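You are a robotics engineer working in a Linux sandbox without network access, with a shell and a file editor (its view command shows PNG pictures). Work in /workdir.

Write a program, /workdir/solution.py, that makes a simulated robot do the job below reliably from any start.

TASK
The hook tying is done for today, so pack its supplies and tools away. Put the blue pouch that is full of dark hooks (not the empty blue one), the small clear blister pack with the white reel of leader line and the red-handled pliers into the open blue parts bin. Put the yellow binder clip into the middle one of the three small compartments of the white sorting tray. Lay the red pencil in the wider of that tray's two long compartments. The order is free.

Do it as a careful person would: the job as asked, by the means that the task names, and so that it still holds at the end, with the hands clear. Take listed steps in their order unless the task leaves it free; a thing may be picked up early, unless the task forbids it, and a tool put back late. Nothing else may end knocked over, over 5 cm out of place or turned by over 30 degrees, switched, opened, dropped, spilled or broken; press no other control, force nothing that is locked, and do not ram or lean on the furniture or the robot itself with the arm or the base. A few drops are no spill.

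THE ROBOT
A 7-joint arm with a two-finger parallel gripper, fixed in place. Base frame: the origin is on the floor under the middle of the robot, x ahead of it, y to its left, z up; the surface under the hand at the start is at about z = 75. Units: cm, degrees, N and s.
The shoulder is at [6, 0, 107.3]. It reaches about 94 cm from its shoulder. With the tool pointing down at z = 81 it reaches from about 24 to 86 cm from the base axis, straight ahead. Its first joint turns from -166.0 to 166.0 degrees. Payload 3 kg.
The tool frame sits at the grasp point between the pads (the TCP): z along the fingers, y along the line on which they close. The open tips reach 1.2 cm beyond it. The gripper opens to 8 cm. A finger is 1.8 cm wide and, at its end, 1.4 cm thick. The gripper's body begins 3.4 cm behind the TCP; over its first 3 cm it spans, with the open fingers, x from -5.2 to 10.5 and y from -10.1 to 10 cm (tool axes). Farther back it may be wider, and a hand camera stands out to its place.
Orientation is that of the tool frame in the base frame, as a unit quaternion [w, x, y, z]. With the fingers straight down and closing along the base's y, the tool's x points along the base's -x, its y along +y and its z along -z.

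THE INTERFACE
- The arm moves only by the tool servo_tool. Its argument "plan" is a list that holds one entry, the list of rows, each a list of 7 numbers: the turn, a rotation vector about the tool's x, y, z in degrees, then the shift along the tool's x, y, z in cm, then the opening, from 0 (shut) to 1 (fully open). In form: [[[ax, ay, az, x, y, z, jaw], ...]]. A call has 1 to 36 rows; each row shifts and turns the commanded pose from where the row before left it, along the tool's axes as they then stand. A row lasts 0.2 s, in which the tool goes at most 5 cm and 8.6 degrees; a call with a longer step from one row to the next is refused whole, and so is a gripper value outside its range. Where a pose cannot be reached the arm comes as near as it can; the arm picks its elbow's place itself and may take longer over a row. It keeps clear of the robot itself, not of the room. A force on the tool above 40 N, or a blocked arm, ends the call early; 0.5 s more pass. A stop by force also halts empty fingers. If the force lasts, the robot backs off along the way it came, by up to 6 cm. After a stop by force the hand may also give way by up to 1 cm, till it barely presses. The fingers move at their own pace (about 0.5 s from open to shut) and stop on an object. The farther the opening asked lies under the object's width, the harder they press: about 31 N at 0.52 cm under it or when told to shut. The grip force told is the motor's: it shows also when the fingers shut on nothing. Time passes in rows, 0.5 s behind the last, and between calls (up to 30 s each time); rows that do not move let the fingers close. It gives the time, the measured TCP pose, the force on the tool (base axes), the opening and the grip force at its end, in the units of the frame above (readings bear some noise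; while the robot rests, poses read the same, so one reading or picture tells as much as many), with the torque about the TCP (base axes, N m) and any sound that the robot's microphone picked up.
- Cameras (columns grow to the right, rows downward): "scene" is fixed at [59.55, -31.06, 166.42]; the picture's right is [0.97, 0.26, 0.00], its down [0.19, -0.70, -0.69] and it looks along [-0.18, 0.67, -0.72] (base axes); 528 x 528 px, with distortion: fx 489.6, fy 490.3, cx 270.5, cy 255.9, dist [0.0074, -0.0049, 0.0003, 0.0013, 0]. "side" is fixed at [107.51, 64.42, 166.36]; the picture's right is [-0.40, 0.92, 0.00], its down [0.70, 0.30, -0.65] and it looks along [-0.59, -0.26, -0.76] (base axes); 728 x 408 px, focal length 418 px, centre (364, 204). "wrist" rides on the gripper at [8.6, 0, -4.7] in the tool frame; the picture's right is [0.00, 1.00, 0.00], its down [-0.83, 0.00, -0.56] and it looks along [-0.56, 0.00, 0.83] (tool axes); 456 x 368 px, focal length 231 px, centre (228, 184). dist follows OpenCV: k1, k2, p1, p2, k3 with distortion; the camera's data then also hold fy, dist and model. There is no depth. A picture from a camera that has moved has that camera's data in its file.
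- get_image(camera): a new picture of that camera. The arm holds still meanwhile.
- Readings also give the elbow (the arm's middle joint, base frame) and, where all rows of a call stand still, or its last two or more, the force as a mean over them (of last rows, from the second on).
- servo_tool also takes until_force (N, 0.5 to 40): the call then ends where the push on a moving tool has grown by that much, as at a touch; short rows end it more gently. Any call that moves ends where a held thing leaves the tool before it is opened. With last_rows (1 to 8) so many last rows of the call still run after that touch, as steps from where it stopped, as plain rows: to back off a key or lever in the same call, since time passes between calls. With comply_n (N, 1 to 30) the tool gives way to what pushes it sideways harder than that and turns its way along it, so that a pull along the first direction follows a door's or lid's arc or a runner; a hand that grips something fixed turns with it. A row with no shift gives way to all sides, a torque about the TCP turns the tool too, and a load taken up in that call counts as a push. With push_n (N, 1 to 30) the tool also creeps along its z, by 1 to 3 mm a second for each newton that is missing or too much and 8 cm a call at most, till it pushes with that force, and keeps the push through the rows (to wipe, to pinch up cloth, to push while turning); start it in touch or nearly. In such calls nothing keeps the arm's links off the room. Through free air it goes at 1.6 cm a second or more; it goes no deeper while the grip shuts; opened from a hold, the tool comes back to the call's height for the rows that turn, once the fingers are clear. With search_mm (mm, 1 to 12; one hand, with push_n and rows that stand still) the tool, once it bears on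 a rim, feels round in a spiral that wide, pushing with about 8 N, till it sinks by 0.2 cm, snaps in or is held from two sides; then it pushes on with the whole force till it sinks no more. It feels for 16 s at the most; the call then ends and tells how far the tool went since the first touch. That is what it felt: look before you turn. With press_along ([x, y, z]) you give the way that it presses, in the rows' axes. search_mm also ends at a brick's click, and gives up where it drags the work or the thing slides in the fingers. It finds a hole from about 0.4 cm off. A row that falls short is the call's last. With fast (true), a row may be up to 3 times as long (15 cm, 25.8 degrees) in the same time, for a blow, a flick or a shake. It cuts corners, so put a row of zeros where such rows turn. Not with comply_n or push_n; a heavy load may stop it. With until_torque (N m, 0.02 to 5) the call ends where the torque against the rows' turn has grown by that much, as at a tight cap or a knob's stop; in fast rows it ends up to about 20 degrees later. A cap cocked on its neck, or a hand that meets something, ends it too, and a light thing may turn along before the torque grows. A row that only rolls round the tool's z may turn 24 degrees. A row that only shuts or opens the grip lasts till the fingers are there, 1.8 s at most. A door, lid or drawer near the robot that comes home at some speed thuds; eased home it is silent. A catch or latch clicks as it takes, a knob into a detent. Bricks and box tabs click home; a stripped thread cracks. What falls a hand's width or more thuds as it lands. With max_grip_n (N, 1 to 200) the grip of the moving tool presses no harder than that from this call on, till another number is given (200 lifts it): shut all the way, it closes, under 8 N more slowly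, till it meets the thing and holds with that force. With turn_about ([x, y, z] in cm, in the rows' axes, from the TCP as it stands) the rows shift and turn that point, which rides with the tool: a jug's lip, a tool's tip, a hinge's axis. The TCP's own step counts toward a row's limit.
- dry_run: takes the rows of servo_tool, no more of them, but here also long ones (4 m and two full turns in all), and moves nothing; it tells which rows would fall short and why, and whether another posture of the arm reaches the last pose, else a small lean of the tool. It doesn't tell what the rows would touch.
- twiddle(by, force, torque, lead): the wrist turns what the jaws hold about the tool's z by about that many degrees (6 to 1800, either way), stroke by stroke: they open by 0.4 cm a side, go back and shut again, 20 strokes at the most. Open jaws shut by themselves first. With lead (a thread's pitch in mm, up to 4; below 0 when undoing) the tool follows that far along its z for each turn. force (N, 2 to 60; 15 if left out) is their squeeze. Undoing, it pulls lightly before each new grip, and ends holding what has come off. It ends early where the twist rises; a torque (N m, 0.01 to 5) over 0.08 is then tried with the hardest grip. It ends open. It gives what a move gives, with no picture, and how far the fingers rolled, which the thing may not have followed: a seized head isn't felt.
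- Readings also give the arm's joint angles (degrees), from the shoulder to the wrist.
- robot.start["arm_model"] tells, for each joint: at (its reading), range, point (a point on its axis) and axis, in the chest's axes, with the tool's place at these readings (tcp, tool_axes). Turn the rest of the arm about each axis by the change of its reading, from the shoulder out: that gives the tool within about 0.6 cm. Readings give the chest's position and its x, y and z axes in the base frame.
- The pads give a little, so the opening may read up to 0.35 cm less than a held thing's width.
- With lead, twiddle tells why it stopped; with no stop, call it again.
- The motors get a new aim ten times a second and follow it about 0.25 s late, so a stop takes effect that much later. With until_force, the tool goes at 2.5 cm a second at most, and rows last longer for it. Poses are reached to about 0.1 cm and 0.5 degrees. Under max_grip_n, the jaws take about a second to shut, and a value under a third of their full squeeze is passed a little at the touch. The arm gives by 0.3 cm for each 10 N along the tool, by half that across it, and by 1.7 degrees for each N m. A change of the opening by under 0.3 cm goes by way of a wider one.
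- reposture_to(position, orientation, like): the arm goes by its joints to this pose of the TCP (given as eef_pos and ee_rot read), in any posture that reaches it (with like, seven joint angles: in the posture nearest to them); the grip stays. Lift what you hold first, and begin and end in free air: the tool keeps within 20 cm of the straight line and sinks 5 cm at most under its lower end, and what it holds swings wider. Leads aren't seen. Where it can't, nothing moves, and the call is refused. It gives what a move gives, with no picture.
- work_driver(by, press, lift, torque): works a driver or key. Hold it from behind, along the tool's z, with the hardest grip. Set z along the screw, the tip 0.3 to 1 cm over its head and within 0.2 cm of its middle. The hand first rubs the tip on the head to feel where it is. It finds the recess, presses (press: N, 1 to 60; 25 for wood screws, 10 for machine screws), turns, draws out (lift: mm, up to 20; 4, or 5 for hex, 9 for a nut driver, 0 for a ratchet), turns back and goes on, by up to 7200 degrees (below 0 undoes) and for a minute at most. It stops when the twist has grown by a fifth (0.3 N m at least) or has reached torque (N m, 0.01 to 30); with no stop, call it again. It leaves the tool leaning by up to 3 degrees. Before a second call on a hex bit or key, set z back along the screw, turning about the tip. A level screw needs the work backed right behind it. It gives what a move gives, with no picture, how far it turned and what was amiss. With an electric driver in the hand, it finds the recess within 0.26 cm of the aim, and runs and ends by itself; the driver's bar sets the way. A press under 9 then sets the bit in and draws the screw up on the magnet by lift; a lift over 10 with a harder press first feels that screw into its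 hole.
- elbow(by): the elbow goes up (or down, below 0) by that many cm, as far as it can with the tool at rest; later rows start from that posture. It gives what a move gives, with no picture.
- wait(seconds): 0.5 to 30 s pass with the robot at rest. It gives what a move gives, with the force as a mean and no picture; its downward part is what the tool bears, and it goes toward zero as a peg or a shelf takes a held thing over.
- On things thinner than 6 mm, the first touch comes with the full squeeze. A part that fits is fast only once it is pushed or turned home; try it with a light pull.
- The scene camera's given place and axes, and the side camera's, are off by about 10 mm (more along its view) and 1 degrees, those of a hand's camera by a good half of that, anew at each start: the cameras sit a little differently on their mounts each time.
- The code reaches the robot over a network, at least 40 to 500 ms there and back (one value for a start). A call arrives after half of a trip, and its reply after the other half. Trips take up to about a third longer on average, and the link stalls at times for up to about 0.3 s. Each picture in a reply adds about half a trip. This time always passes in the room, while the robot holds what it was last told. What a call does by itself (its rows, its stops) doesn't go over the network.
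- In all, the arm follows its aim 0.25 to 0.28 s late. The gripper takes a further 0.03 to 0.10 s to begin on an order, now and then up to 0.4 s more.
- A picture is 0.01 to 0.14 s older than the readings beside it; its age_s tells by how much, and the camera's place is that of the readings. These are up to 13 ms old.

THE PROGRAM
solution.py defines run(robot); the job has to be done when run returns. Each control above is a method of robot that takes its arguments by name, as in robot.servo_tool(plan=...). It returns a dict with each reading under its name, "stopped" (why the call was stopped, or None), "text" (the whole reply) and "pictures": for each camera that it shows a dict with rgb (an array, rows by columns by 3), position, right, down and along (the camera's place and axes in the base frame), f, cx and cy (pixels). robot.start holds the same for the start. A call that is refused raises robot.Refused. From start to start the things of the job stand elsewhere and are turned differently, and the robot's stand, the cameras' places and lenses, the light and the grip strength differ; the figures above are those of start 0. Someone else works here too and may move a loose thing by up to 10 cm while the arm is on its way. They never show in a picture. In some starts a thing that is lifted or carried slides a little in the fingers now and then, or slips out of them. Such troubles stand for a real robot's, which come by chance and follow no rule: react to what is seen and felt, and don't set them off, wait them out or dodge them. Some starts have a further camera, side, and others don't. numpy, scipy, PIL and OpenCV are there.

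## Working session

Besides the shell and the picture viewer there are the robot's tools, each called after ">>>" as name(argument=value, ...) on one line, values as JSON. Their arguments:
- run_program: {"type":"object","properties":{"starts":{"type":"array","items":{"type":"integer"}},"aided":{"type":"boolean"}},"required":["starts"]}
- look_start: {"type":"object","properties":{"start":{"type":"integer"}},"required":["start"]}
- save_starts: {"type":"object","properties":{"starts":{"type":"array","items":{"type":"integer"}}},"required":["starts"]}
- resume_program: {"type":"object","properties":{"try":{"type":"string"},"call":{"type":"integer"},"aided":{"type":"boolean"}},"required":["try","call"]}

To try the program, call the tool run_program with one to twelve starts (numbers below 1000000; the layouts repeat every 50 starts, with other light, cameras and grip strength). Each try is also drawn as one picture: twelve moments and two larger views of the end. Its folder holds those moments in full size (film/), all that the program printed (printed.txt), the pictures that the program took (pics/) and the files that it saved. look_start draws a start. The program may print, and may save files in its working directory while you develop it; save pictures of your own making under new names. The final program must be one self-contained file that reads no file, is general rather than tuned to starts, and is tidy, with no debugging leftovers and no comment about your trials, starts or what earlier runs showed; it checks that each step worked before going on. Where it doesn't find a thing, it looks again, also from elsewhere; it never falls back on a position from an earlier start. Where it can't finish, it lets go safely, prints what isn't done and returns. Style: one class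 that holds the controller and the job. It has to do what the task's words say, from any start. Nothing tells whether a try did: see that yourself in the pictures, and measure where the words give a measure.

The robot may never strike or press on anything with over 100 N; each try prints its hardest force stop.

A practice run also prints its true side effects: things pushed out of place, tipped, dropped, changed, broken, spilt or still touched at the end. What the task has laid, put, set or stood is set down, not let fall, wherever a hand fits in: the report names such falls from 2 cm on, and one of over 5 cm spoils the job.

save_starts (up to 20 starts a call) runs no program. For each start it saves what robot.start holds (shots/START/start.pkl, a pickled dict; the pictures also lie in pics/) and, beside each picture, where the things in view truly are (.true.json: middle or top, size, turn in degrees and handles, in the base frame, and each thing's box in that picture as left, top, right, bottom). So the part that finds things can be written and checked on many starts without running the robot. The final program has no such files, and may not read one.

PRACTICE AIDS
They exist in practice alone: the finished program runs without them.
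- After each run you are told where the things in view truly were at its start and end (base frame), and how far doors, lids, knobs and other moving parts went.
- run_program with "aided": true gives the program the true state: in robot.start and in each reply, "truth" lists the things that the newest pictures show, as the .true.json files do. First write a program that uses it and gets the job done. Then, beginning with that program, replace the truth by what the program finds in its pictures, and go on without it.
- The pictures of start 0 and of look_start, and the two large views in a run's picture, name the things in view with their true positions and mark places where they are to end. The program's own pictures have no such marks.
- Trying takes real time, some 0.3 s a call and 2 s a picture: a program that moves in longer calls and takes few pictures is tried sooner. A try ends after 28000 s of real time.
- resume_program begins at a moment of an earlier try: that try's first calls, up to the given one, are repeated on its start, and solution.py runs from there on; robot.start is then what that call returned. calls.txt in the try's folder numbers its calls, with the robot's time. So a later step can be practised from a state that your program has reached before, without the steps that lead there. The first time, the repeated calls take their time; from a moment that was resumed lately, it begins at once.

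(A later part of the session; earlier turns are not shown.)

```bash
cd /workdir && sed -n 420,850p dev/main.py
```

```text
            hidden[-12:] = 1
            if self.covered is not None:
                hidden[self.covered] = 1
            pad = 15 if self.mount.any() else 45
            maps[cv2.dilate(hidden, np.ones((pad, pad), np.uint8)) > 0] = blank
        return view

    def silhouette(self, view, bodies):
        """A mask of the pixels that some convex bodies, given as points, cover in a view."""
        mask = np.zeros(view.maps.shape[:2], np.uint8)
        for points in bodies:
            points = points[(points - view.eye) @ view.axes[2] > 1.0]
            if len(points):
                cv2.fillConvexPoly(mask, cv2.convexHull(self.project(view, points).astype(np.int32)), 1)
        return mask

    def snap(self, camera='wrist'):
        picture = self.robot.get_image(camera=camera)['pictures'][camera]
        return self.view_of(picture, camera == 'wrist')

    def camera_of(self, view, mount=None):
        """Place and axes of a view's camera, corrected for how it sits on the wrist."""
        if not view.on_wrist:
            return view.eye, view.axes
        mount = self.mount if mount is None else mount
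        return (view.eye + mount[:3] @ view.axes,
                Rotation.from_rotvec(mount[3:], degrees=True).as_matrix() @ view.axes)

    def project(self, view, points):
        eye, axes = self.camera_of(view)
        q = (points - eye) @ axes.T
        xy = q[..., :2] / np.maximum(q[..., 2:], 1e-3)
        if view.dist is not None:
            rr = np.minimum((xy ** 2).sum(-1, keepdims=True), 1.0)
            xy = xy * (1 + rr * (view.dist[0] + rr * (view.dist[1] + rr * view.dist[4])))
        return np.clip(xy * view.focal + view.centre, -5000, 5000)

    def sample(self, view, points):
        """The view's colour classes at points in space."""
        pixels = np.clip(self.project(view, points), 0, np.array(view.maps.shape[1::-1]) - 1.001)
        whole = pixels.astype(int)
        col, row = whole[..., 0], whole[..., 1]
        part = (pixels - whole).astype(np.float32)
        a, b = part[..., :1], part[..., 1:]
        return ((view.maps[row, col] * (1 - a) + view.maps[row, col + 1] * a) * (1 - b)
                + (view.maps[row + 1, col] * (1 - a) + view.maps[row + 1, col + 1] * a) * b)

    # ------------------------------------------------------------------ finding things

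    @staticmethod
    @functools.lru_cache(maxsize=None)
    def appearance(name, variant):
        """How a thing looks: groups of (colour class, weight, points in its frame)."""
        step = 0.5 if name in ('bin', 'tray') else 0.3 if 'pouch' in name else 0.15
        grid = lattice(-16.5, 16.5, -16.5, 16.5, 0, 0, step)
        x, y = grid[:, 0], grid[:, 1]
        radius = np.hypot(x, y)

        def box(x0, x1, y0, y1):
            return np.maximum(np.maximum(x0 - x, x - x1), np.maximum(y0 - y, y - y1))

        def band(colour, weight, distance, near, far, z):
            return colour, weight, grid[(distance > near) & (distance <= far)] + (0, 0, z)

        def patch(colour, weight, distance, z, inner=9.0, outer=0.9):
            return [band(colour, weight, distance, -inner, 0, z),
                    band(colour, -weight, distance, 0, outer, z)]

        if name == 'bin':
            rim = box(-7.5, 7.5, -11.8, 11.8)
            return [band(BLUE, 1.0, rim, -9, 0, 12.5), band(BLUE, -1.0, rim, 0, 2.5, 12.5)]
        if name == 'tray':
            return patch(LIGHT, 1.0, box(-13, 13, -8.5, 8.5), 3.4, outer=2.0)
        if name == 'pliers':
            along, out, _ = (np.c_[x - PIVOT, np.abs(y), 0 * x] @ spin(2, -variant) + (PIVOT, 0, 0)).T
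            across = np.abs(out - np.interp(along, *HANDLE_LINE))
            handles = np.maximum(across - HANDLE_RADIUS, np.abs(along + 3.5) - 5.1)
            head = box(3.2, 8.3, -0.75, 0.75)
            return [*patch(RED, 0.8, handles, 0.9), band(LIGHT, 0.2, head, -9, 0, 1.0),
                    band(RED, -0.5, head, -9, 0, 1.0)]
        if name == 'pack':
            card, z = box(-3.1, 3.1, -4.4, 4.4), 1.9 if variant else 0.3
            return [band(LIGHT, 0.8, card, -1.0, 0, z), band(SOLID, -1.0, card, 0, 1.0, z),
                    band(LIGHT, 0.2, radius, -1, 1.8, 1.7)]
        if name == 'pouch':
            return [band(FILM, 0.8, radius, 2.8, 5.2, 1.0), band(FILM, -0.8, radius, 8.0, 9.5, 1.0),
                    band(HOOKS, 0.45, radius, -1, 2.8, 1.6), band(BLUE, -0.55, radius, -1, 2.2, 1.6)]
        if name == 'crumpled pouch':
            return [band(FILM, 1.85, radius, -1, 4.3, 2.3), band(FILM, -1.0, radius, 6.0, 8.5, 2.3),
                    band(HOOKS, 0.42, radius, -1, 3.0, 2.3)]
        if name == 'empty pouch':
            return [band(FILM, 1.35, radius, -1, 4.6, 0.5), band(FILM, -1.2, radius, 5.5, 8.5, 0.5)]
        if name == 'clip':
            wires, beside = box(1.7, 3.4, -0.8, 0.8), box(-3.4, 3.4, -3.4, 3.4)
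            beside[(box(-1.7, 1.7, -1.9, 1.9) < 0) | (box(0, 4, -1.2, 1.2) < 0)] = 9
            return [*patch(YELLOW, 0.9, box(-1.13, 1.13, -1.3, 1.3), 0.9),
                    band(THIN, 0.3, wires, -9, 0, 1.0), band(THIN, -0.3, beside, -9, 0, 1.0)]
        shaft = box(-6.7, 6.7, -0.35, 0.35)
        return [*patch(RED, 1.1, shaft, 0.4, outer=1.0), *patch(SOLID, 0.2, shaft, 0.4, outer=1.0)]

    def look_of(self, name):
        """How a thing looks now. Once handled, the pouch is told from the empty one only by its place."""
        handled = name == 'pouch' and self.crumpled and 'empty pouch' in self.where
        return self.appearance('crumpled pouch' if handled else name, self.variant[name])

    def search(self, name, view, centre, radius, rest=TABLE):
        """The best few (score, pose) for a thing within a radius of a point, in one view."""
        groups = self.look_of(name)
        step = 0.6 if name in ('bin', 'tray') else 0.4 if 'pouch' in name else 0.25
        half = int(max(np.hypot(*p[:, :2].T).max() for _, _, p in groups) / step) + 2
        size = fft.next_fast_len(2 * (int(radius / step) + half), real=True)
        u, v = np.meshgrid(*[(np.arange(size) - size // 2) * step] * 2)
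        height = rest + groups[0][2][0, 2]
        maps = self.sample(view, np.dstack([u + centre[0], v + centre[1], np.full(u.shape, height)]))
        used = sorted({colour for colour, _, _ in groups} | {UNSEEN})
        spectra = fft.rfft2(maps[..., used].transpose(2, 0, 1))
        best, yaws = np.full(u.shape, -9.0), np.zeros(u.shape)
        period = 360 if name in ('pliers', 'clip') else 1 if 'pouch' in name else 180
        for yaw in range(0, period, {'pencil': 4, 'clip': 15}.get(name, 7)):
            kernels = np.zeros((len(used), size, size), np.float32)
            for colour, weight, points in groups:
                col, row = -np.rint((points @ spin(2, yaw).T)[:, :2] / step).astype(int).T
                np.add.at(kernels[used.index(colour)], (row, col), weight / len(points))
                np.add.at(kernels[-1], (row, col), 0.6 * min(weight, 0) / len(points))
            score = fft.irfft2((spectra * fft.rfft2(kernels)).sum(0), u.shape)
            yaws[score > best] = yaw
            best = np.maximum(best, score)
        best[np.hypot(u, v) > radius] = -9
        found = []
        for _ in range(3):
            at = np.unravel_index(best.argmax(), best.shape)
            found.append((best[at], np.array([u[at] + centre[0], v[at] + centre[1], rest, yaws[at]])))
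            best[np.hypot(u - u[at], v - v[at]) < 0.6 * half * step + 2] = -9
        return found

    def in_sight(self, view, points):
        """Which points a view shows: those in the picture that neither the hand nor the bin hides."""
        maps = self.sample(view, points)
        return (maps[:, UNSEEN] < 0.01) & (maps[:, BLUE] - maps[:, FILM] < 0.5)

    def refine(self, name, views, pose, if_hidden=0.0):
        """Fits a thing's look closely to some views, and its height if two show it; gives (score, pose)."""
        terms = []
        for view in views:
            groups = [(c, w, p[self.in_sight(view, to_base(p, pose))], len(p))
                      for c, w, p in self.look_of(name)]
            if all(len(p) > 0.4 * whole for _, _, p, whole in groups):
                terms.append((view, np.vstack([p for _, _, p, _ in groups]),
                              np.concatenate([np.full(len(p), c) for c, _, p, _ in groups]),
                              np.concatenate([np.full(len(p), w / len(p)) for _, w, p, _ in groups])))
        if not terms:
            return if_hidden, pose
        stiffness = 0.02 if len(terms) > 1 else 0.5

        def misfit(trial):
            scores = [self.sample(view, to_base(points, trial))[np.arange(len(points)), colours] @ weights
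                      for view, points, colours, weights in terms]
            return stiffness * abs(trial[2] - pose[2]) + 1e-4 * abs(trial[3] - pose[3]) - np.mean(scores)

        simplex = np.vstack([pose, pose + np.diag([0.4, 0.4, 0.4, 4.0])])
        fit = minimize(misfit, pose, method='Nelder-Mead',
                       options=dict(initial_simplex=simplex, xatol=0.03, fatol=1e-3, maxfev=250))
        return -fit.fun, fit.x

    @staticmethod
    def outline(name):
        """Points on a container's upper edges, and their outward normals."""
        a, b, z, corner = (7.55, 11.8, 12.5, 1.5) if name == 'bin' else (13.0, 8.5, 3.4, 2.5)
        front = 6.9 if name == 'bin' else z
        sides = [(lattice(corner - a, a - corner, b, b, z, z, 0.7), (0, 1, 0)),
                 (lattice(corner - a, a - corner, -b, -b, front, front, 0.7), (0, -1, 0)),
                 (lattice(a, a, corner - b, b - corner, z, z, 0.7), (1, 0, 0)),
                 (lattice(-a, -a, corner - b, b - corner, z, z, 0.7), (-1, 0, 0))]
        return (np.vstack([p for p, _ in sides]),
                np.vstack([np.tile(n, (len(p), 1)) for p, n in sides]).astype(float))

    def edges(self, name, view, pose, reach):
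        """Looks for a container's edge across each outline point: rays, and which are seen and found."""
        points, normals = self.outline(name)
        t = np.arange(-reach - 0.4, reach + 0.41, 0.04)
        lines = to_base(points[:, None] + normals[:, None] * t[:, None], pose)
        maps = self.sample(view, lines)
        profile = maps[..., BLUE if name == 'bin' else GREY]
        drop = -np.gradient(cv2.GaussianBlur(profile, (0, 0), 2, sigmaY=0.01), axis=1) / 0.04
        peak = (drop * (np.abs(t) <= reach)).argmax(1)
        strength = drop[np.arange(len(peak)), peak]
        weights = np.clip(drop - 0.4 * strength[:, None], 0, None) * (np.abs(t - t[peak, None]) < 0.4) + 1e-9
        spots = (lines * weights[..., None]).sum(1) / weights.sum(1)[:, None]
        eye, axes = self.camera_of(view)
        to_eye = to_local(eye, pose) - points
        overhang = 0.2 if name == 'tray' else -0.05
        seen = (maps[..., UNSEEN].max(1) < 0.01) & ((to_eye * normals).sum(1) < overhang * to_eye[:, 2])
        return (spots - eye) @ axes.T, seen, seen & (strength > 0.35)

    def fit_container(self, name, views, pose, calibrate=False):
        """Fits the bin's or tray's edges to views, if asked with the wrist camera's mount; till that
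        is known, the height may give a little. Gives (share of the edges in sight that fit, pose)."""
        points, normals = self.outline(name)
        pose = np.array([pose[0], pose[1], TABLE, pose[3]])
        stiffness = (0.01, 0.01, 10.0 if calibrate or self.mount.any() else 0.05, 0.01)
        for reach in (2.0, 1.2, 0.7, 0.4):
            sightings = [self.edges(name, view, pose, reach) for view in views]
            before = np.array([pose[0], pose[1], TABLE, pose[3]])

            def offsets(x):
                out = []
                for view, (rays, _, found) in zip(views, sightings):
                    eye, axes = self.camera_of(view, x[4:] if calibrate else self.mount)
                    rays = rays[found] @ axes
                    spots = eye + rays * ((x[2] + points[found, 2] - eye[2]) / rays[:, 2])[:, None]
                    out.append(((to_local(spots, x[:4]) - points[found]) * normals[found]).sum(1))
                return np.concatenate([*out, stiffness * (x[:4] - before), 0.05 * x[4:]])

            guess = np.r_[pose, self.mount if calibrate else []]
            fit = least_squares(offsets, guess, loss='cauchy', f_scale=reach / 8)
            pose = fit.x[:4]
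            if calibrate:
                self.mount = fit.x[4:]
        fitting = np.abs(fit.fun[:-len(guess)]) < 0.3
        facing = np.vstack([normals[found] for _, _, found in sightings])[fitting]
        if np.abs(facing).sum(0)[:2].min() < 5 or abs(pose[2] - TABLE) > 3:
            return 0.0, pose
        return fitting.sum() / sum(seen.sum() for _, seen, _ in sightings), pose

    def divider_contrast(self, view, pose):
        """How clearly the tray's two short dividers show where this pose puts them."""
        strip = lattice(-6.0, 6.0, -6.0, -1.5, 3.0, 3.0, 0.15)
        grey = self.sample(view, to_base(strip, pose))[:, GREY].reshape(-1, len(np.unique(strip[:, 0])))
        slope = np.abs(np.gradient(np.median(grey, 0)))
        near = np.abs(np.abs(np.unique(strip[:, 0])) - 3.9) < 0.9
        return slope[near].mean() / 0.15

    def match(self, name, view, centre, radius, rest=TABLE):
        """The best (score, pose) of a thing near a point, in a close view; notes how it lies."""
        results = []
        for variant in VARIANTS.get(name, (0,)):
            self.variant[name] = variant
            fits = [self.fit(name, view, pose) if score > 0.2 else (0.0, pose)
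                    for score, pose in self.search(name, view, centre, radius, rest)[:2]]
            results += [(score, pose, variant) for score, pose in fits if not self.claimed(name, pose)]
            if any(score > 0.85 for score, _, _ in results):
                break
        score, pose, self.variant[name] = max(results, key=first, default=(0.0, centre, 0))
        return score, pose

    def fit_bin(self, views, pose):
        """Fits the bin both ways round. Once its front is known, that way counts for more."""
        fits = [self.fit_container('bin', views, pose + (0, 0, 0, turn)) for turn in (0, 180)]
        if self.surveyed:
            fits = [(score - 0.15 * (abs(wrap(at[3] - self.where['bin'][3])) > 90), at) for score, at in fits]
        return max(fits, key=first)

    def fit(self, name, view, pose):
        """Improves a rough pose; a container is also tried the other way round."""
        if name == 'bin':
            return self.fit_bin([view], pose)
        if name == 'tray':
            score, pose = self.fit_container(name, [view], pose)
            sides = [(self.divider_contrast(view, p), p) for p in (pose, pose + (0, 0, 0, 180))]
            (other, _), (contrast, pose) = sorted(sides, key=first)
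            return score * (contrast > max(0.12, 3 * other)), pose
        return self.refine(name, [view], pose)

    def find_tall_things(self, views, centre):
        """Blocks for light things near a point that stand as high as the hand's body.
        A column holds one if it is seen light, all the way up, from every side."""
        step = 0.5
        u, v = np.meshgrid(*[np.arange(-24, 24.1, step)] * 2)
        misses, votes, top_views = np.zeros(u.shape), np.zeros(u.shape), np.zeros(u.shape)
        for view, z in itertools.product(views, (3.0, 6.0, 9.0, 11.6)):
            maps = self.sample(view, np.dstack([u + centre[0], v + centre[1], np.full(u.shape, TABLE + z)]))
            seen = maps[..., UNSEEN] < 0.01
            light = cv2.morphologyEx(maps[..., LIGHT], cv2.MORPH_CLOSE, np.ones((3, 3), np.uint8))
            misses += seen & (light < 0.3)
            votes += seen
            top_views += seen * (z > 10)
        filled = ((misses <= 0.04 * votes) & (top_views >= 3)).astype(np.uint8)
        blocks = []
        for contour in cv2.findContours(filled, cv2.RETR_EXTERNAL, cv2.CHAIN_APPROX_NONE)[0]:
            (col, row), (a, b), yaw = cv2.minAreaRect(contour)
            if cv2.contourArea(contour) * step ** 2 > 9:
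                a, b = (a + 2) * step / 2, (b + 2) * step / 2
                pose = np.array([centre[0] - 24 + col * step, centre[1] - 24 + row * step, TABLE, yaw])
                blocks.append((pose, (-a, a, -b, b, 12.6)))
        return blocks

    def sweep(self):
        """Looks over the table from above and with the fixed cameras; gives (view, its middle, radius)."""
        scene = self.robot.start['pictures']['scene']
        along = np.array(scene['along'])
        middle = bearing(scene['position'] + along * (TABLE - scene['position'][2]) / along[2])
        angles = middle + np.array([-24, 4, 32, 60])
        if bearing(self.pos) > angles.mean():
            angles = angles[::-1]
        views = []
        for angle in angles:
            spot = polar(60, angle, TABLE)
            views.append((self.look_at(spot, 48, 28, angle + 90), spot, 38))
        fixed = [camera for camera in self.robot.start['pictures'] if camera != 'wrist']
        return views + [(self.snap(camera), polar(58, middle + 12, TABLE), 62) for camera in fixed]

    def claimed(self, name, pose):
        """Whether a place lies on another thing that could be mistaken for this one."""
        for other in LOOKALIKES.get(name, ()):
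            size = np.abs(BLOCKS[other]).max(0)[[1, 3]] + 0.5
            if other in self.where and (np.abs(to_local(pose[:3], self.where[other])[:2]) < size).all():
                return True
        return False

    def candidates(self, name, views):
        """Likely poses of a thing in wide views, the best first."""
        found = [(score - 0.1 * (not view.on_wrist), pose) for view, spot, radius in views
                 for score, pose in self.search(name, view, spot, radius) if score > 0.35]
        distinct = []
        for _, pose in sorted(found, key=first, reverse=True):
            if (28 < span_to(pose) < 105 and not self.claimed(name, pose)
                    and all(np.hypot(*(pose - p)[:2]) > 8 for p in distinct)):
                distinct.append(pose)
        return distinct[:3]

    def inspect(self, name, guess):
        """Looks closely near a guess, if need be from other sides too; tells if the thing is there."""
        distance = {'bin': 36, 'tray': 29, 'pouch': 29}.get(name, 26)
        yaw = None
        for tilt in (CAMERA_TILT, 15, CAMERA_TILT, 15):
            view = self.look_at(np.array([*guess[:2], TABLE]), distance + 3 * (tilt < 20), tilt, yaw)
            score, pose = self.match(name, view, guess, 14)
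            if score < 0.3 and yaw is not None:
                return False
            if score > SURE[name] and np.hypot(*(pose - guess)[:2]) < 5:
                self.close_view, self.where[name] = view, pose
                return True
            if score > 0.3 and np.hypot(*(pose - guess)[:2]) >= 5:
                guess = pose
            else:
                yaw = self.other_side(guess, 80)
        return False

    def find(self, name):
        """Finds a thing where it was last seen, else wherever the wide views show it; tells if it did."""
        def guesses():
            if name in self.where:
                yield self.where[name]
            yield from self.candidates(name, self.overview)
            self.overview = self.sweep()
            yield from self.candidates(name, self.overview)

        tried = []
        for guess in guesses():
            if sum(np.hypot(*(guess - other)[:2]) < 4 for other in tried) < 2:
                tried.append(guess)
                if self.attempt(self.inspect, name, guess):
                    return True
        return False

    def require(self, name):
        if not self.find(name):
            raise RuntimeError(f'could not find the {name}')
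        return self.where[name]

    def survey(self):
        """Finds the containers and the things, and calibrates the wrist camera on the tray."""
        self.overview = self.sweep()
        tray = self.require('tray')
        views = [self.close_view] + [view for view, _, _ in self.overview if view.on_wrist]
        views += [self.look_at(tray, 28, 12, bearing(tray) + turn) for turn in (170, -10)]
        self.where['tray'] = self.fit_container('tray', views, tray, calibrate=True)[1]
        for name in ('bin', *GOALS):
            for pose in self.candidates(name, self.overview)[:1]:
                self.where[name] = pose
        pouch = self.require('pouch')
        outward = spin(2, bearing(pouch))
        views = [self.close_view] + [view for view, _, _ in self.overview if view.on_wrist]
        for offset, tilt, turn in (((4, 15, 0), 25, 180), ((4, -15, 0), 25, 180), ((2, 0, 4), -8, 80),
                                   ((4, 0, 0), 0, 0), ((2, 0, 4), -8, -80)):
            views.append(self.look_at(pouch[:3] + outward @ offset, 42, tilt, bearing(pouch) + turn))
        self.tall = self.find_tall_things(views, pouch)
        for pose in self.candidates('empty pouch', [(view, pouch, 30) for view in views])[:1]:
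            self.where['empty pouch'] = pose
        home = self.require('bin')
        views = [self.close_view, self.look_at(home, 40, 8, self.other_side(home, 70))]
        score, home = self.fit_bin(views, home)
        if score < SURE['bin']:
            raise RuntimeError('the bin did not stay in place')
        self.where['bin'], self.surveyed = home, True
        return True

    # ------------------------------------------------------------------ choosing grips and places

    def splay(self, x):
        """How much farther out the pliers' handles lie at a place along them than when shut."""
        return max(0.0, PIVOT - x) * np.tan(np.radians(self.variant['pliers']))

    def sound(self, name, grip):
        """Whether the fingers of a twisted grip come down clear of a thing and can square it up.
        Leaning ones may ride over the pencil, so they are kept for when pushing it has not helped."""
        twist = abs(grip.twist)
        if name == 'pliers':
            along, out, _ = spin(2, twist) @ (-0.9, grip.opening / 2, 0) + (grip.x, 0, 0)
            return out > np.interp(along, *HANDLE_LINE) + self.splay(along) + HANDLE_RADIUS + 0.25
        if name == 'pencil':
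            level = not grip.roll and (twist <= 15 or abs(grip.pitch) <= 10)
            return level or not twist or self.pushes_made[name] >= 2
        return not twist or grip.heading % 180 == 90

    def grips(self, name):
        """Ways to take a thing, each with how much worse it is: the place along the thing, the hand's
        heading to it, the twist by which the closing fingers turn it, the hand's lean and its opening."""
        spots, headings, twists, openings = {0: 0}, {0: 0, 180: 0}, (0,), {FULL_GAP: 0}
        pitches, rolls = (0, 10, 20, -10), {0: 0}
        if name == 'pliers':
            spots, twists = {-1.5: 0, -0.3: 2, -2.8: 2, 0.6: 6}, (0, 15, -15, 30, -30)
        elif name == 'pack':
            headings, twists, rolls = {90: 0, 270: 0, 0: 8, 180: 8}, (0, 15, -15), {0: 0, 6: 5, -6: 5}
        elif name == 'pouch':
            headings, pitches = dict.fromkeys(range(0, 360, 15), 0), (0, 8, 16)
            rolls = {0: 0, 6: 12, -6: 12}
        elif name == 'clip':
            openings, rolls = {4.6: 0, 3.6: 4}, {0: 0, 6: 3, -6: 3}
        else:
            spots, twists = {-6: 0, 6: 0, -4: 3, 4: 3, 0: 9}, (0, 15, -15, 30, -30, 45, -45)
            openings, pitches, rolls = {2.6: 0}, (0, 10, 20, 28, 35, -10), {0: 0, 6: 12, -6: 12}
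        for x, heading, twist, opening, pitch, roll in itertools.product(
                spots, headings, twists, openings, pitches, rolls):
            grip = SimpleNamespace(x=x, heading=heading, twist=twist, pitch=pitch, roll=roll,
                                   opening=opening, blocked=False)
            failed = [old for old in self.tried[name]
                      if abs(old.x - x) <= (2 if old.blocked and name == 'pencil' else 0)]
            repeats = any(abs(wrap(2 * (heading + twist - old.heading - old.twist))) <= 90 if old.blocked
                          else (old.heading, old.twist) == (heading, twist) for old in failed)
            cost = (spots[x] + headings[heading] + openings[opening] + rolls[roll]
```

```bash
cd /workdir && sed -n 850,1260p dev/main.py
```

```text
            cost = (spots[x] + headings[heading] + openings[opening] + rolls[roll]
                    + abs(twist) / 5 + abs(pitch) / 6 + 4 * len(failed))
            if name == 'pencil':
                cost += 0.5 * (x * (heading - 90) > 0) + abs(twist) * (abs(pitch) + 4 * abs(roll)) / 80
                grip.opening += abs(twist) / 25
            if self.sound(name, grip) and not repeats:
                yield cost, grip

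    def resting(self, name):
        """A thing's pose, at the height of the table or of the part of the tray that it lies on."""
        pose = self.where[name]
        x0, x1, y0, y1, _ = BLOCKS[name][0]
        under = to_base(lattice(0.7 * x0, 0.7 * x1, 0.5 * y0, 0.5 * y1, 0, 0, 0.2), pose)
        tray = np.array([(*self.where['tray'], *block) for block in BLOCKS['tray']])
        return np.array([*pose[:2], self.ground(under, tray, 0.0).max(), pose[3]])

    def grip_pose(self, grip, pose):
        """The tool's pose for a grip on a thing, with the fingertips on what the thing rests on."""
        rot = self.hand(pose[3] + grip.heading + grip.twist, grip.pitch, grip.roll)
        pos = to_base((grip.x, 0, 0), pose) - 0.75 * rot[:, 2]
        pos[2] = pose[2] - (np.vstack(self.finger_points(grip.opening)) @ rot[2]).min()
        return pos, rot

    def load_of(self, name, grip):
        """Points of a thing in the tool's frame, once the fingers have squared it up."""
        if name == 'pouch':
            return lattice(-5.0, 5.0, -3.5, 3.5, 0.0, 6.0, 1.8) @ spin(1, grip.pitch)
        square = SimpleNamespace(**{**vars(grip), 'twist': 0})
        pos, rot = self.grip_pose(square, np.zeros(4))
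        points = np.vstack([lattice(x0, x1, y0, y1, z, z, 1.0)
                            for x0, x1, y0, y1, top in BLOCKS[name] for z in (0, top)])
        return (points - pos) @ rot

    def clear_grips(self, name, pose):
        """The (cost, grip) that are in reach and keep clear of all else, for a thing in some pose."""
        blocks = self.obstacles(name)
        for cost, grip in self.grips(name):
            pos, rot = self.grip_pose(grip, pose)
            if not self.reachable(pos, rot, HOVER):
                continue
            fingers = np.vstack(self.finger_points(grip.opening))
            points = np.vstack([self.body + (0, 0, 0.4), fingers])
            cramp = next((cramp for margin, cramp in ((2.0, 0), (1.1, 3), (0.5, 9))
                          if self.lowest(pos, rot, points, blocks, margin) < pos[2] + 0.3), None)
            if cramp is None:
                continue
            if grip.twist and self.lowest(pos, rot, self.load_of(name, grip), blocks, 0.2) > pos[2] + 1.0:
                if name != 'pencil' or abs(grip.twist) > 15:
                    continue
                cost += 6
            if name == 'pencil':
                under = self.sample(self.close_view, fingers[fingers[:, 2] == TIP] @ rot.T + pos)
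                cost += 8 * ramp(under[:, LIGHT].mean(), 0.03, 0.2)
            yield cost + cramp + max(0.0, 1.5 - self.spare_reach(pos, rot)), grip

    def choose_grip(self, name):
        """The best clear grip that allows putting the thing away, or None."""
        useless = set()
        for _, grip in sorted(self.clear_grips(name, self.resting(name)), key=first):
            hold = (grip.x, grip.heading, grip.pitch, grip.roll)
            if hold not in useless and self.choose_place(name, grip) is not None:
                return grip
            useless.add(hold)
        return None

    def pushes(self, name):
        """Ways to shift a thing: a spot for the fingertips and their moves, each with how far it takes
        the thing's point there along. All are in the thing's frame."""
        moves = [spin(2, angle)[:, 0] * length for angle in range(0, 360, 15) for length in (1.5, 3.0, 5.0)]
        for spot in TOP_SPOTS.get(name, ()):
            follows = 0.3 if name in SIDE_SPOTS else 0.8
            yield np.array([*spot, 0.15]), [(move, move * follows) for move in moves]
        for x, y in {(x, side * y) for x, y in SIDE_SPOTS.get(name, ()) for side in (1, -1)}:
            inward = np.array([0, -np.sign(y), 0] if abs(y) > 2 else [-np.sign(x), 0, 0])
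            spot = np.array([x, y, 0.3 * height_of(name) - 0.1]) - inward * self.splay(x) * (name == 'pliers')
            least = 0.99 if name == 'pencil' else 0.85
            yield spot, [(move, move * (1 - 0.7 / np.linalg.norm(move))) for move in moves
                         if move @ inward > least * np.linalg.norm(move)]

    def pushed(self, name, pose, spot, slide):
        """A thing's pose after a point of it has slid. The pencil rolls more than it turns."""
        turn = np.cross(spot, slide)[2] / (GYRATION[name] ** 2 + spot @ spot)
        return np.r_[to_base(slide - np.cross((0, 0, turn), spot), pose), pose[3] + np.degrees(turn)]

    def crowding(self, name, pose, after):
        """How bad a shift is: what the thing bumps into, and how cramped, far or off the cloth it ends."""
        blocks = self.obstacles(name)
        outline = np.vstack([lattice(*block[:4], 0, 0, 0.8) for block in BLOCKS[name]])
        way = [to_base(outline, pose + part * (after - pose)) for part in (0.3, 0.6, 1.0)]
        bumps = sum(np.maximum(self.ground(at, blocks, 0.0) - pose[2], 0).mean() for at in way)
        room = way[-1][::4]
        if name in SIDE_SPOTS:
            room = np.vstack([room, to_base(lattice(0, 0, -10, 10, 0, 0, 1.0), after)])
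        near = sum(np.maximum(self.ground(room, blocks, margin) - pose[2], 0).mean() for margin in range(8))
        itself = np.array([(*pose, *block) for block in BLOCKS[name]])
        light = self.sample(self.close_view, way[-1])[:, LIGHT] * (self.ground(way[-1], itself, 0.6) == TABLE)
        far = max(0.0, span_to(after) - 75) + 6 * max(0.0, span_to(after) - FAR)
        return 10 * bumps + 30 * light.mean(), near + far

    def stances(self, name, pose, spot, way):
        """The tool's (position, axes, opening) with the shut fingertips at a spot, for a push along a way.
        One finger of the open hand reaches farther, so that may also rake the pencil in."""
        rakes = name == 'pencil' and way @ (SHOULDER - pose[:3]) > 0
        for opening, pitch, yaw in itertools.product((0.0, FULL_GAP), (0, -15, 20, -25, 30, 40), range(0, 360, 10)):
            rot = self.hand(yaw, pitch)
            pos = to_base(spot + (0, 0, 0.9 * abs(rot[2, 0])), pose) - TIP * rot[:, 2]
            if not opening:
                yield pos, rot, opening
            elif rakes and abs(rot[:, 1] @ way) > 0.7:
                yield pos + rot[:, 1] * np.sign(rot[:, 1] @ way) * (opening / 2 + 1.1), rot, opening

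    def choose_push(self, name):
        """The stance at a thing, and the shift from there, that best open a grip."""
        pose, blocks = self.resting(name), self.obstacles(name)
        points = {opening: np.vstack([self.body, *self.finger_points(opening)]) for opening in (0.0, FULL_GAP)}

        def clear(pos, rot, opening):
            return (self.reachable(pos, rot, HOVER, stretch=0.6 if opening else 0.0)
                    and self.lowest(pos, rot, points[opening], blocks, 0.4) < pos[2] + 0.4 * height_of(name))

        options = []
        for spot, moves in self.pushes(name):
            way = spin(2, pose[3]) @ moves[0][0] / np.linalg.norm(moves[0][0])
            stances = [stance for stance in self.stances(name, pose, spot, way) if clear(*stance)]
            for move, slide in moves if stances else ():
                after = self.pushed(name, pose, spot, slide)
                harm, cramp = self.crowding(name, pose, after)
                options.append((harm + cramp, harm, after, spin(2, pose[3]) @ move, stances))
        best = []
        for cost, harm, after, shift, stances in sorted(options, key=first):
            stance = next((stance for stance in stances if clear(stance[0] + shift, *stance[1:])), None)
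            if stance is not None and len(best) < 20:
                ease = [grip_cost for grip_cost, _ in self.clear_grips(name, after)]
                if ease or span_to(after) < max(span_to(pose), FAR):
                    best.append((cost + 3 * harm + np.mean(sorted(ease + [40.0] * 4)[:4]), *stance, shift))
        if not best:
            raise RuntimeError(f'there is no room to get at the {name}')
        return min(best, key=first)[1:]

    def hover_height(self, container, load, rot):
        """The height at which the tool brings a load over a container."""
        return TABLE + height_of(container) + max(6.0, 2.0 - (self.tipped(load) @ rot[2]).min())

    def choose_place(self, name, grip):
        """The tool's pose that brings a held thing lowest into its compartment, or None."""
        container, (x0, x1, y0, y1) = GOALS[name]
        home, blocks, load = self.where[container], self.obstacles(name), self.load_of(name, grip)
        width, play = HOLDS[name]
        points = np.vstack([self.body, *self.finger_points(min(np.mean(width) + play, FULL_GAP)),
                            load if name != 'pouch' else np.empty((0, 3))])
        if container == 'bin':
            shifts = list(itertools.product((0, 1.3, -1.3), (-0.5, -2.5)))
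            leans = itertools.product((0, 10, -10, 20, -20), (0, 10, -10))
        else:
            shifts = [(0, 0)]
            leans = itertools.product((0, 5, -5, 9, -9, 12, -12, 20), {0, -grip.roll})
        lean_cost = 0.025 if name == 'pencil' else 0.125
        best = (np.inf,)
        for heading, (pitch, roll) in itertools.product((0, 90, 180, 270), leans):
            rot = self.hand(home[3] + heading, grip.pitch + pitch, grip.roll + roll)
            spread = load @ rot.T @ spin(2, home[3])
            low, high = spread.min(0), spread.max(0)
            for shift in shifts:
                at = np.array([(x0 + x1) / 2 + shift[0], (y0 + y1) / 2 + shift[1], 8.0]) - (low + high) / 2
                room = min(*(at + low)[:2] - (x0, y0), *(x1, y1) - (at + high)[:2])
                pos = to_base(at, home)
                if room < 0.6 or self.spare_reach(pos, rot) < -2:
                    continue
                margin = 0.4 if container == 'tray' else 0.7
                pos[2] = self.lowest(pos, rot, points, blocks, margin) + 0.4 * margin
                cost = (pos[2] + spread[:, 2].mean() + lean_cost * (abs(pitch) + abs(roll))
                        + 0.5 * np.hypot(*shift) / 1.3 * (name != 'pack') + max(0.0, 1.8 - room)
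                        + 0.004 * abs(self.state_of(pos, rot)[5] - bearing(pos) - 45))
                if (cost < best[0] and pos[2] < TABLE + height_of(container) + 2
                        and self.reachable(pos, rot, self.hover_height(container, load, rot) - pos[2])):
                    best = (cost, pos, rot)
        return best[1:] or None

    # ------------------------------------------------------------------ the job

    def confirm(self, name):
        """A picture that shows a thing still lying where it was found."""
        view, pose = self.snap(), self.where[name]
        score, now = self.refine(name, [view], pose, if_hidden=1.0)
        turned = name != 'pouch' and abs(now[3] - pose[3]) > 15
        if score < 0.6 * SURE[name] or np.hypot(*(now - pose)[:2]) > 2.5 or turned:
            raise RuntimeError(f'the {name} did not stay in place')
        return view

    def pick(self, name, grip):
        """Comes down on a thing, making sure on the way that it is still there, and lifts it."""
        pos, rot = self.grip_pose(grip, self.resting(name))
        self.jaw = grip.opening
        self.travel(pos + (0, 0, HOVER), rot)
        self.where[name] = self.refine(name, [self.close_view, self.confirm(name)], self.where[name])[1]
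        pos, rot = self.grip_pose(grip, self.resting(name))
        pos[2] += CLEARANCE[name]
        self.taken_from = (pos, rot)
        self.move(pos + (0, 0, 3.3), rot, speed=10.0)
        self.confirm(name)
        self.tried[name].append(grip)
        swings = name == 'pencil' and grip.twist
        squeeze = GENTLE if name == 'pouch' or swings else FIRM
        self.close_on(name, pos, squeeze)
        if name != 'pouch' and self.pos[2] > pos[2] + 0.3:
            self.set_jaw(self.gap + 1.0)
            self.close_on(name, pos, squeeze)
        self.load = self.load_of(name, grip)
        pos, rot = self.aim
        lift = [pos + (0, 0, 0.8), pos + (0, 0, 2.0) + self.way_out()]
        self.follow([self.state_of(at, rot) for at in lift], speed=4.0)
        if swings:
            self.set_jaw(0.0, max_grip_n=FIRM)
        self.rise(6.0, speed=6.0)
        if name == 'pouch':
            self.covered = self.snap().maps[..., BLUE] > 0.3
        self.check_hold(name)
        self.tried[name].clear()

    def close_on(self, name, pos, squeeze):
        """Feels its way down the last stretch to a grip and shuts the fingers."""
        touched = (self.move(pos + (0, 0, 0.9), until_force=TOUCH)
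                   or self.move(pos, speed=1.0, until_force=TOUCH))
        short = self.pos[2] - pos[2]
        landed = short > (3.5 if name == 'pouch' else 0.8)
        self.tried[name][-1].blocked = landed or (name == 'pencil' and short > 0.25)
        if landed:
            raise RuntimeError(f'a finger landed on something beside the {name}')
        if name == 'pouch' and self.crumpled and len(self.tried[name]) == 1:
            self.rise(0.3)
        elif name == 'pouch':
            self.press()
            self.crumpled = True
        elif touched:
            self.rise(CLEARANCE[name])
        elif not -0.04 < short < 0.06:
            self.rise(-short, until_force=TOUCH)
        self.set_jaw(0.0, max_grip_n=squeeze)
        self.check_hold(name)

    def way_out(self):
        """The shift that takes a load lying close beside a container out from under its rim."""
        for container, size in RIMS.items():
            pose = self.where[container]
            local = to_local(self.load @ self.rot.T + self.pos, pose)[:, :2]
            beyond = np.abs(local) - size
            nearest = beyond.max(1).argmin()
            axis = beyond[nearest].argmax()
            if beyond[nearest, axis] < 1.2 and (np.abs(local.mean(0)) > size).any():
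                return spin(2, pose[3])[:, axis] * np.sign(local[nearest, axis]) * (2.2 - beyond[nearest, axis])
        return np.zeros(3)

    def push_free(self, name):
        """Pushes or draws a thing a little way out of a place that leaves no room for a grip."""
        self.tried[name].clear()
        self.pushes_made[name] += 1
        pos, rot, self.jaw, shift = self.choose_push(name)
        self.travel(pos + (0, 0, HOVER), rot)
        self.move(pos + (0, 0, 3.3), speed=10.0)
        if self.move(pos, speed=1.5, until_force=TOUCH):
            self.press()
        self.move(self.aim[0] + shift, speed=1.5, until_force=3 * PRESS)
        self.rise(2.0, speed=4.0)
        self.where[name][:2] += shift[:2] / 2

    def check_hold(self, name):
        least, most = HOLDS[name][0]
        if not least < self.gap < most:
            raise RuntimeError(f'no proper hold on the {name}')

    def deliver(self, name, grip):
        """Carries the held thing to its container, checks that this is still there and sets it down inside."""
        container = GOALS[name][0]
        rim = TABLE + height_of(container)
        pos, rot = self.choose_place(name, grip)
        load = self.load
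        hover = self.hover_height(container, load, rot)
        self.travel(np.array([*pos[:2], hover]), rot, skip=name)
        if self.rim_in_view(container) < 0.65:
            raise RuntimeError(f'the {container} did not stay in place')
        self.check_hold(name)
        if self.move(pos, rot, speed=2.5, until_force=TOUCH):
            if self.pos[2] > max(rim - 1.0, pos[2] + 1.0):
                raise RuntimeError(f'something keeps the {name} from going in')
            self.rise(0.2)
        self.check_hold(name)
        self.let_go(name)
        self.where[name] = np.array([*(pos + rot @ load.mean(0))[:2], TABLE, 0.0])
        low = self.aim[0]
        self.move(np.array([*pos[:2], hover]), speed=10.0)
        if name == 'pouch':
            self.shed(low)

    def rim_in_view(self, container):
        """The share of a container's rim that a new picture shows where it should be."""
        _, seen, found = self.edges(container, self.snap(), self.where[container], 0.5)
        return found.sum() / seen.sum() if seen.sum() > 8 else 1.0

    def shed(self, low):
        """While the pouch clings to a finger and so hides the bin's rim, dips and works the fingers."""
        high = self.aim[0]
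        for _ in range(4):
            if self.rim_in_view('bin') > 0.9:
                return
            self.move(low + (0, 0, 0.5), speed=6.0)
            self.set_jaw(3.0)
            self.set_jaw(FULL_GAP)
            self.move(high, speed=10.0)

    def let_go(self, name):
        self.load, self.covered = np.empty((0, 3)), None
        self.set_jaw(self.gap + HOLDS[name][1])

    def is_home(self, name, pose):
        """Whether a pose puts a thing's main part inside its compartment."""
        container, (x0, x1, y0, y1) = GOALS[name]
        half = {'pencil': 7.0, 'clip': 0.7}.get(name, 0.0)
        ends = to_local(to_base(lattice(-half, half, 0, 0, 0, 0, 7.0), pose), self.where[container])[:, :2]
        return bool(((ends > (x0 + 0.1, y0 + 0.1)) & (ends < (x1 - 0.1, y1 - 0.1))).all())

    def shows_inside(self, name, view):
        """Whether a view of its container shows a thing in its compartment."""
        container, (x0, x1, y0, y1) = GOALS[name]
        if container == 'tray':
            score, pose = self.match(name, view, self.where[container], 11, TABLE + 0.4)
            return score > 0.35 and self.is_home(name, pose)
        colour, width, area = SIGNS[name]
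        u, v = np.meshgrid(np.arange(x0 + 1, x1 - 1, 0.2), np.arange(y0 + 1, y1 - 1, 0.2))
        floor = self.sample(view, to_base(np.dstack([u, v, np.full(u.shape, 2.0)]), self.where[container]))
        disc = cv2.getStructuringElement(cv2.MORPH_ELLIPSE, (round(width / 0.2),) * 2)
        return cv2.morphologyEx(floor[..., colour].copy(), cv2.MORPH_OPEN, disc).sum() * 0.2 ** 2 > area

    def lies_in_place(self, name):
        """Looks into the container, if need be from other sides too, for the thing in its compartment."""
        container, (x0, x1, y0, y1) = GOALS[name]
        self.jaw = FULL_GAP
        yaw = None
        for tilt in (CAMERA_TILT, 26, CAMERA_TILT):
            middle = to_base(((x0 + x1) / 2, (y0 + y1) / 2, 0), self.where[container])
            view = self.look_at(middle, 34 if container == 'bin' else 26, tilt, yaw)
            fitting, pose = self.match(container, view, self.where[container], 12)
            if fitting > 0.6:
                self.where[container] = pose
                if self.shows_inside(name, view):
                    return True
            yaw = self.other_side(middle, 70)
        return False

    def put_back(self, name):
        pos, rot = self.taken_from
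        self.rise(3.0, speed=5.0)
        self.travel(pos + (0, 0, 5.0), rot, skip=name)
        self.move(pos + (0, 0, 0.2), speed=2.0, until_force=TOUCH)

    def recover(self, name):
        """After a failed step: sets down what is still held, and lifts the open hand clear."""
        self.overview = []
        if len(self.load):
            self.set_jaw(0.0)
            if self.gap > HOLDS[name][0][0]:
                self.attempt(self.put_back, name)
            else:
                back = self.where[name][:2] - self.pos[:2]
                self.where[name][:2] = self.pos[:2] + back * 8.0 / max(np.hypot(*back), 8.0)
        if self.jaw == 0:
            self.let_go(name)
        self.attempt(self.rise, 6.0)
        self.jaw = FULL_GAP

    def transfer(self, name):
        grip = self.choose_grip(name)
        if grip is None:
            self.push_free(name)
            return False
        self.pick(name, grip)
        self.deliver(name, grip)
        return True

    def pack_away(self, name):
        """Tries till a thing is seen in its compartment; tells if it is."""
        for _ in range(ATTEMPTS):
            if not self.find(name) or self.is_home(name, self.where[name]):
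                break
            if not self.attempt(self.transfer, name):
                self.recover(name)
                self.require(GOALS[name][0])
            elif self.lies_in_place(name):
                return True
        return self.lies_in_place(name)

    def attempt(self, step, *arguments):
        """Runs a step; if it meets trouble, says so and gives False."""
        try:
            return step(*arguments)
        except self.troubles as trouble:
            print(f'Trouble: {trouble}')
            return False

    def do_job(self):
        if self.attempt(self.survey) or self.attempt(self.survey):
            for name in [*GOALS] * 2:
                if name not in self.packed and self.attempt(self.pack_away, name):
                    self.packed.add(name)
        yaw = self.state_of(*self.aim)[5]
        self.attempt(self.travel, polar(50, bearing(self.pos), TABLE + 35), self.hand(yaw))
        missing = [name for name in GOALS if name not in self.packed]
        print('Not put away: ' + ', '.join(missing) if missing else 'Everything is put away.')


def run(robot):
    Packer(robot).do_job()
```

```bash
cd /workdir && cat dev/t33.py; echo ------; cat dev/t37.py; echo -----; cat dev/t38.py; echo -----; cat dev/t39.py; echo ----; cat dev/hard.py; echo ---; cat dev/ed.py; cat dev/build.sh; cat dev/tr.sh; cat dev/ends.py
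```

```text
from off import *
import collections,time
def case(pencil=(78.5,42.5,75,108)):
    P=Packer(); P.where={'bin':np.array([69.4,26.5,75,64.]),'tray':np.array([8.2,71.2,75,-138.]),'pencil':np.array(pencil,float),'empty pouch':np.array([72.3,69.8,75,0])}
    P.tall=[(np.array([62.4,71.1,75,40.]),(-3.5,3.5,-2.8,2.8,12.6))]; P.packed={'pliers','pack','pouch','clip'}
    return P
if __name__=='__main__':
    P=case(); P.pushes_made['pencil']=2; pose=P.where['pencil']; blocks=P.obstacles('pencil')
    rows=[]
    for cost,g in P.grips('pencil'):
        pos,rot=P.grip_pose(g,pose); pts=np.vstack([P.body+(0,0,.4),*P.finger_points(g.opening)])
        sp=P.spare_reach(pos,rot)
        if sp>-1.5: rows.append((round(sp,1),P.reachable(pos,rot,HOVER),round(P.lowest(pos,rot,pts,blocks,.5)-pos[2],1),g.x,g.heading,g.twist,g.pitch,g.roll))
    for r in sorted(rows,key=lambda r:(r[2]>0.3,-r[0]))[:16]: print(r)
    print('pushes')
    points=np.vstack([P.body,*P.finger_points(0.)])
    for spot,moves in P.pushes('pencil'):
        ok=[]
        for pitch in (0,-15,20,-25,30,-35,40,50):
          for yaw in range(0,360,10):
            rot=P.hand(yaw,pitch); pos=to_base(spot+(0,0,.9*abs(rot[2,0])),pose)-TIP*rot[:,2]
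            if P.reachable(pos,rot,HOVER) and P.lowest(pos,rot,points,blocks,.4)<pos[2]+.32: ok.append((yaw,pitch))
        print(spot,'span %.1f'%span_to(to_base(spot,pose)),ok[:12])
------
from t33 import *
rng=np.random.default_rng(0)
for trial in range(8):
    P=case(np.array([78.5,42.5,75,108])+rng.normal(size=4)*(.2,.2,0,1)+(np.array([.9,.5,0,0]) if trial>5 else 0)); s='span %.1f'%span_to(P.where['pencil'])
    for k in range(4):
        g=P.choose_grip('pencil')
        if g: s+=' GRIP %s'%[g.x,g.heading,g.twist,g.pitch,g.roll]; break
        P.pushes_made['pencil']+=1; t=time.time()
        try: pos,rot,op,shift=P.choose_push('pencil')
        except RuntimeError: s+=' NO ROOM'; break
        pose=P.where['pencil']; tip=pos+TIP*rot[:,2]; st=P.state_of(pos,rot)
        if op: tip=tip-rot[:,1]*np.sign(rot[:,1]@shift)*5.1
        spot=to_local(tip,pose); mv=shift@spin(2,pose[3]); spot[2]=0
        P.where['pencil']=P.pushed('pencil',pose,spot,mv*(1-.7/np.linalg.norm(mv)))
        s+=' | op%d spot%s mv%s yaw%.0f lean%.0f sp%.1f %.0fs'%(op,spot[:2].round(1),mv[:2].round(1),st[5],np.hypot(*st[3:5]),P.spare_reach(pos,rot),time.time()-t)
    print(s)
-----
from t33 import *
P=case(); p0=P.where['pencil'].copy()
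def best(pose):
    out=[]
    for n in (0,2):
        P.pushes_made['pencil']=n; g=sorted(P.clear_grips('pencil',pose),key=first)
        out.append('%d:%s'%(len(g),'' if not g else '%.0f<%d,%d,%d,%d,%d>'%(g[0][0],g[0][1].x,g[0][1].heading,g[0][1].twist,g[0][1].pitch,g[0][1].roll)))
    return ' '.join(out)
for d in (1,2,3,4,5,6):
    roll=np.r_[to_base((0,d,0),p0),108]; a=np.degrees(d/9); rot=np.r_[to_base((0,4*d/9,0),p0),108+a]
    print(d,'roll',best(roll),'| turn',best(rot),'| model',best(P.pushed('pencil',p0,np.array([5,-2.1,0]),np.array([0,d,0.]))))
for d in (2,4,-2): print('axial',d,best(np.r_[to_base((d,0,0),p0),108]))
-----
from t33 import *
P=case(); name='pencil'; P.pushes_made[name]=1
pose,blocks=P.resting(name),P.obstacles(name)
points={o:np.vstack([P.body,*P.finger_points(o)]) for o in (0.,8.)}
def clear(pos,rot,o): return P.reachable(pos,rot,HOVER,.6 if o else 0) and P.lowest(pos,rot,points[o],blocks,.4)<pos[2]+.32
for spot,moves in P.pushes(name):
    way=spin(2,pose[3])@moves[0][0]/np.linalg.norm(moves[0][0])
    st=[s for s in P.stances(name,pose,spot,way) if clear(*s)]
    if not st or spot[1]>0: continue
    for move,slide in moves:
        after=P.pushed(name,pose,spot,slide); sh=spin(2,pose[3])@move
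        ok=[(int(P.state_of(*s[:2])[5]),int(np.hypot(*P.state_of(*s[:2])[3:5])+.5),round(float(P.spare_reach(*s[:2])),1)) for s in st if clear(s[0]+sh,*s[1:])]
        ease=sorted(c for c,_ in P.clear_grips(name,after))
        print(spot[:2],move[:2],np.round(P.crowding(name,pose,after),1),'ease',np.round(ease[:4]),ok[:7])
----
from off import *
import re,glob
def layout(run,name='pencil'):
    r='/workdir/runs/'+run; tr=open(r+'/trace.txt').read(); i=tr.find('> choose_grip('+name)
    v,pose=re.findall(r'match\('+name+r',V(\d+).*\[([^\]]*)\]\)\n',tr[:i])[-1]; v=int(v); L=pickle.load(open(r+'/log.pkl','rb'))
    P=Packer(); P.where=dict(L[v]['where']); P.where[name]=np.array(pose.split(),float); P.mount=L[v]['mount']; P.close_view=mkview(P,L[v]); P.packed=set(list(GOALS)[:list(GOALS).index(name)])
    m=re.search(r'find_tall_things.*= (.*)',tr).group(1)
    for a,b in re.findall(r'\(\[([^\]]*)\],\(([^)]*)\)\)',m): P.tall.append((np.array(a.split(),float),tuple(float(x) for x in b.split(','))))
    return P
HARD=['029_start30','029_start20','029_start17','029_start31','029_start24','026_start78','022_start26']
---
class Ed:
    def __init__(s,f='/workdir/dev/main.py'): s.f=f; s.s=open(f).read()
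    def rep(s,a,b):
        assert s.s.count(a)==1,(a,s.s.count(a)); s.s=s.s.replace(a,b)
    def cut(s,a,b,new):
        assert s.s.count(a)==1,(a,s.s.count(a)); i=s.s.index(a); j=s.s.index(b,i); s.s=s.s[:i]+new+s.s[j:]
    def save(s): open(s.f,'w').write(s.s)
#!/bin/bash
cd /workdir; cat dev/main.py dev/trailer.py $1 > solution.py; python -m py_compile solution.py
#!/bin/bash
# tr.sh run from to
sed 's/ T\[[^]]*\]//; s/((V.*38),(V[^=]*=/ =/; s/{.x.: \(.*\), .heading.: \(.*\), .twist.: \(.*\), .pitch.: \(.*\), .roll.: \(.*\), .opening[^}]*}/<\1 h\2 t\3 p\4 r\5>/; s/stopped in row [0-9]*: the force.*/TOUCH/; s/  */ /g' /workdir/runs/$1/trace.txt | cut -c1-${W:-160} | sed -n "${2:-1},${3:-\$}p"
import sys,glob,cv2; sys.path.insert(0,'/workdir/dev')
from mont import mont
ims=[];labs=[]
for d in sum([sorted(glob.glob('/workdir/runs/'+a)) for a in sys.argv[2:]],[]):
    im=cv2.imread(d+'/film.png')[600:,:640]
    on=im.max((0,2))>0; ims.append(cv2.resize(im[:,120:520],(400,400))); labs.append(d.split('/')[-1])
mont(ims,int(sys.argv[1]),'/workdir/dev/a.png',scale=1.0,labels=labs)
```

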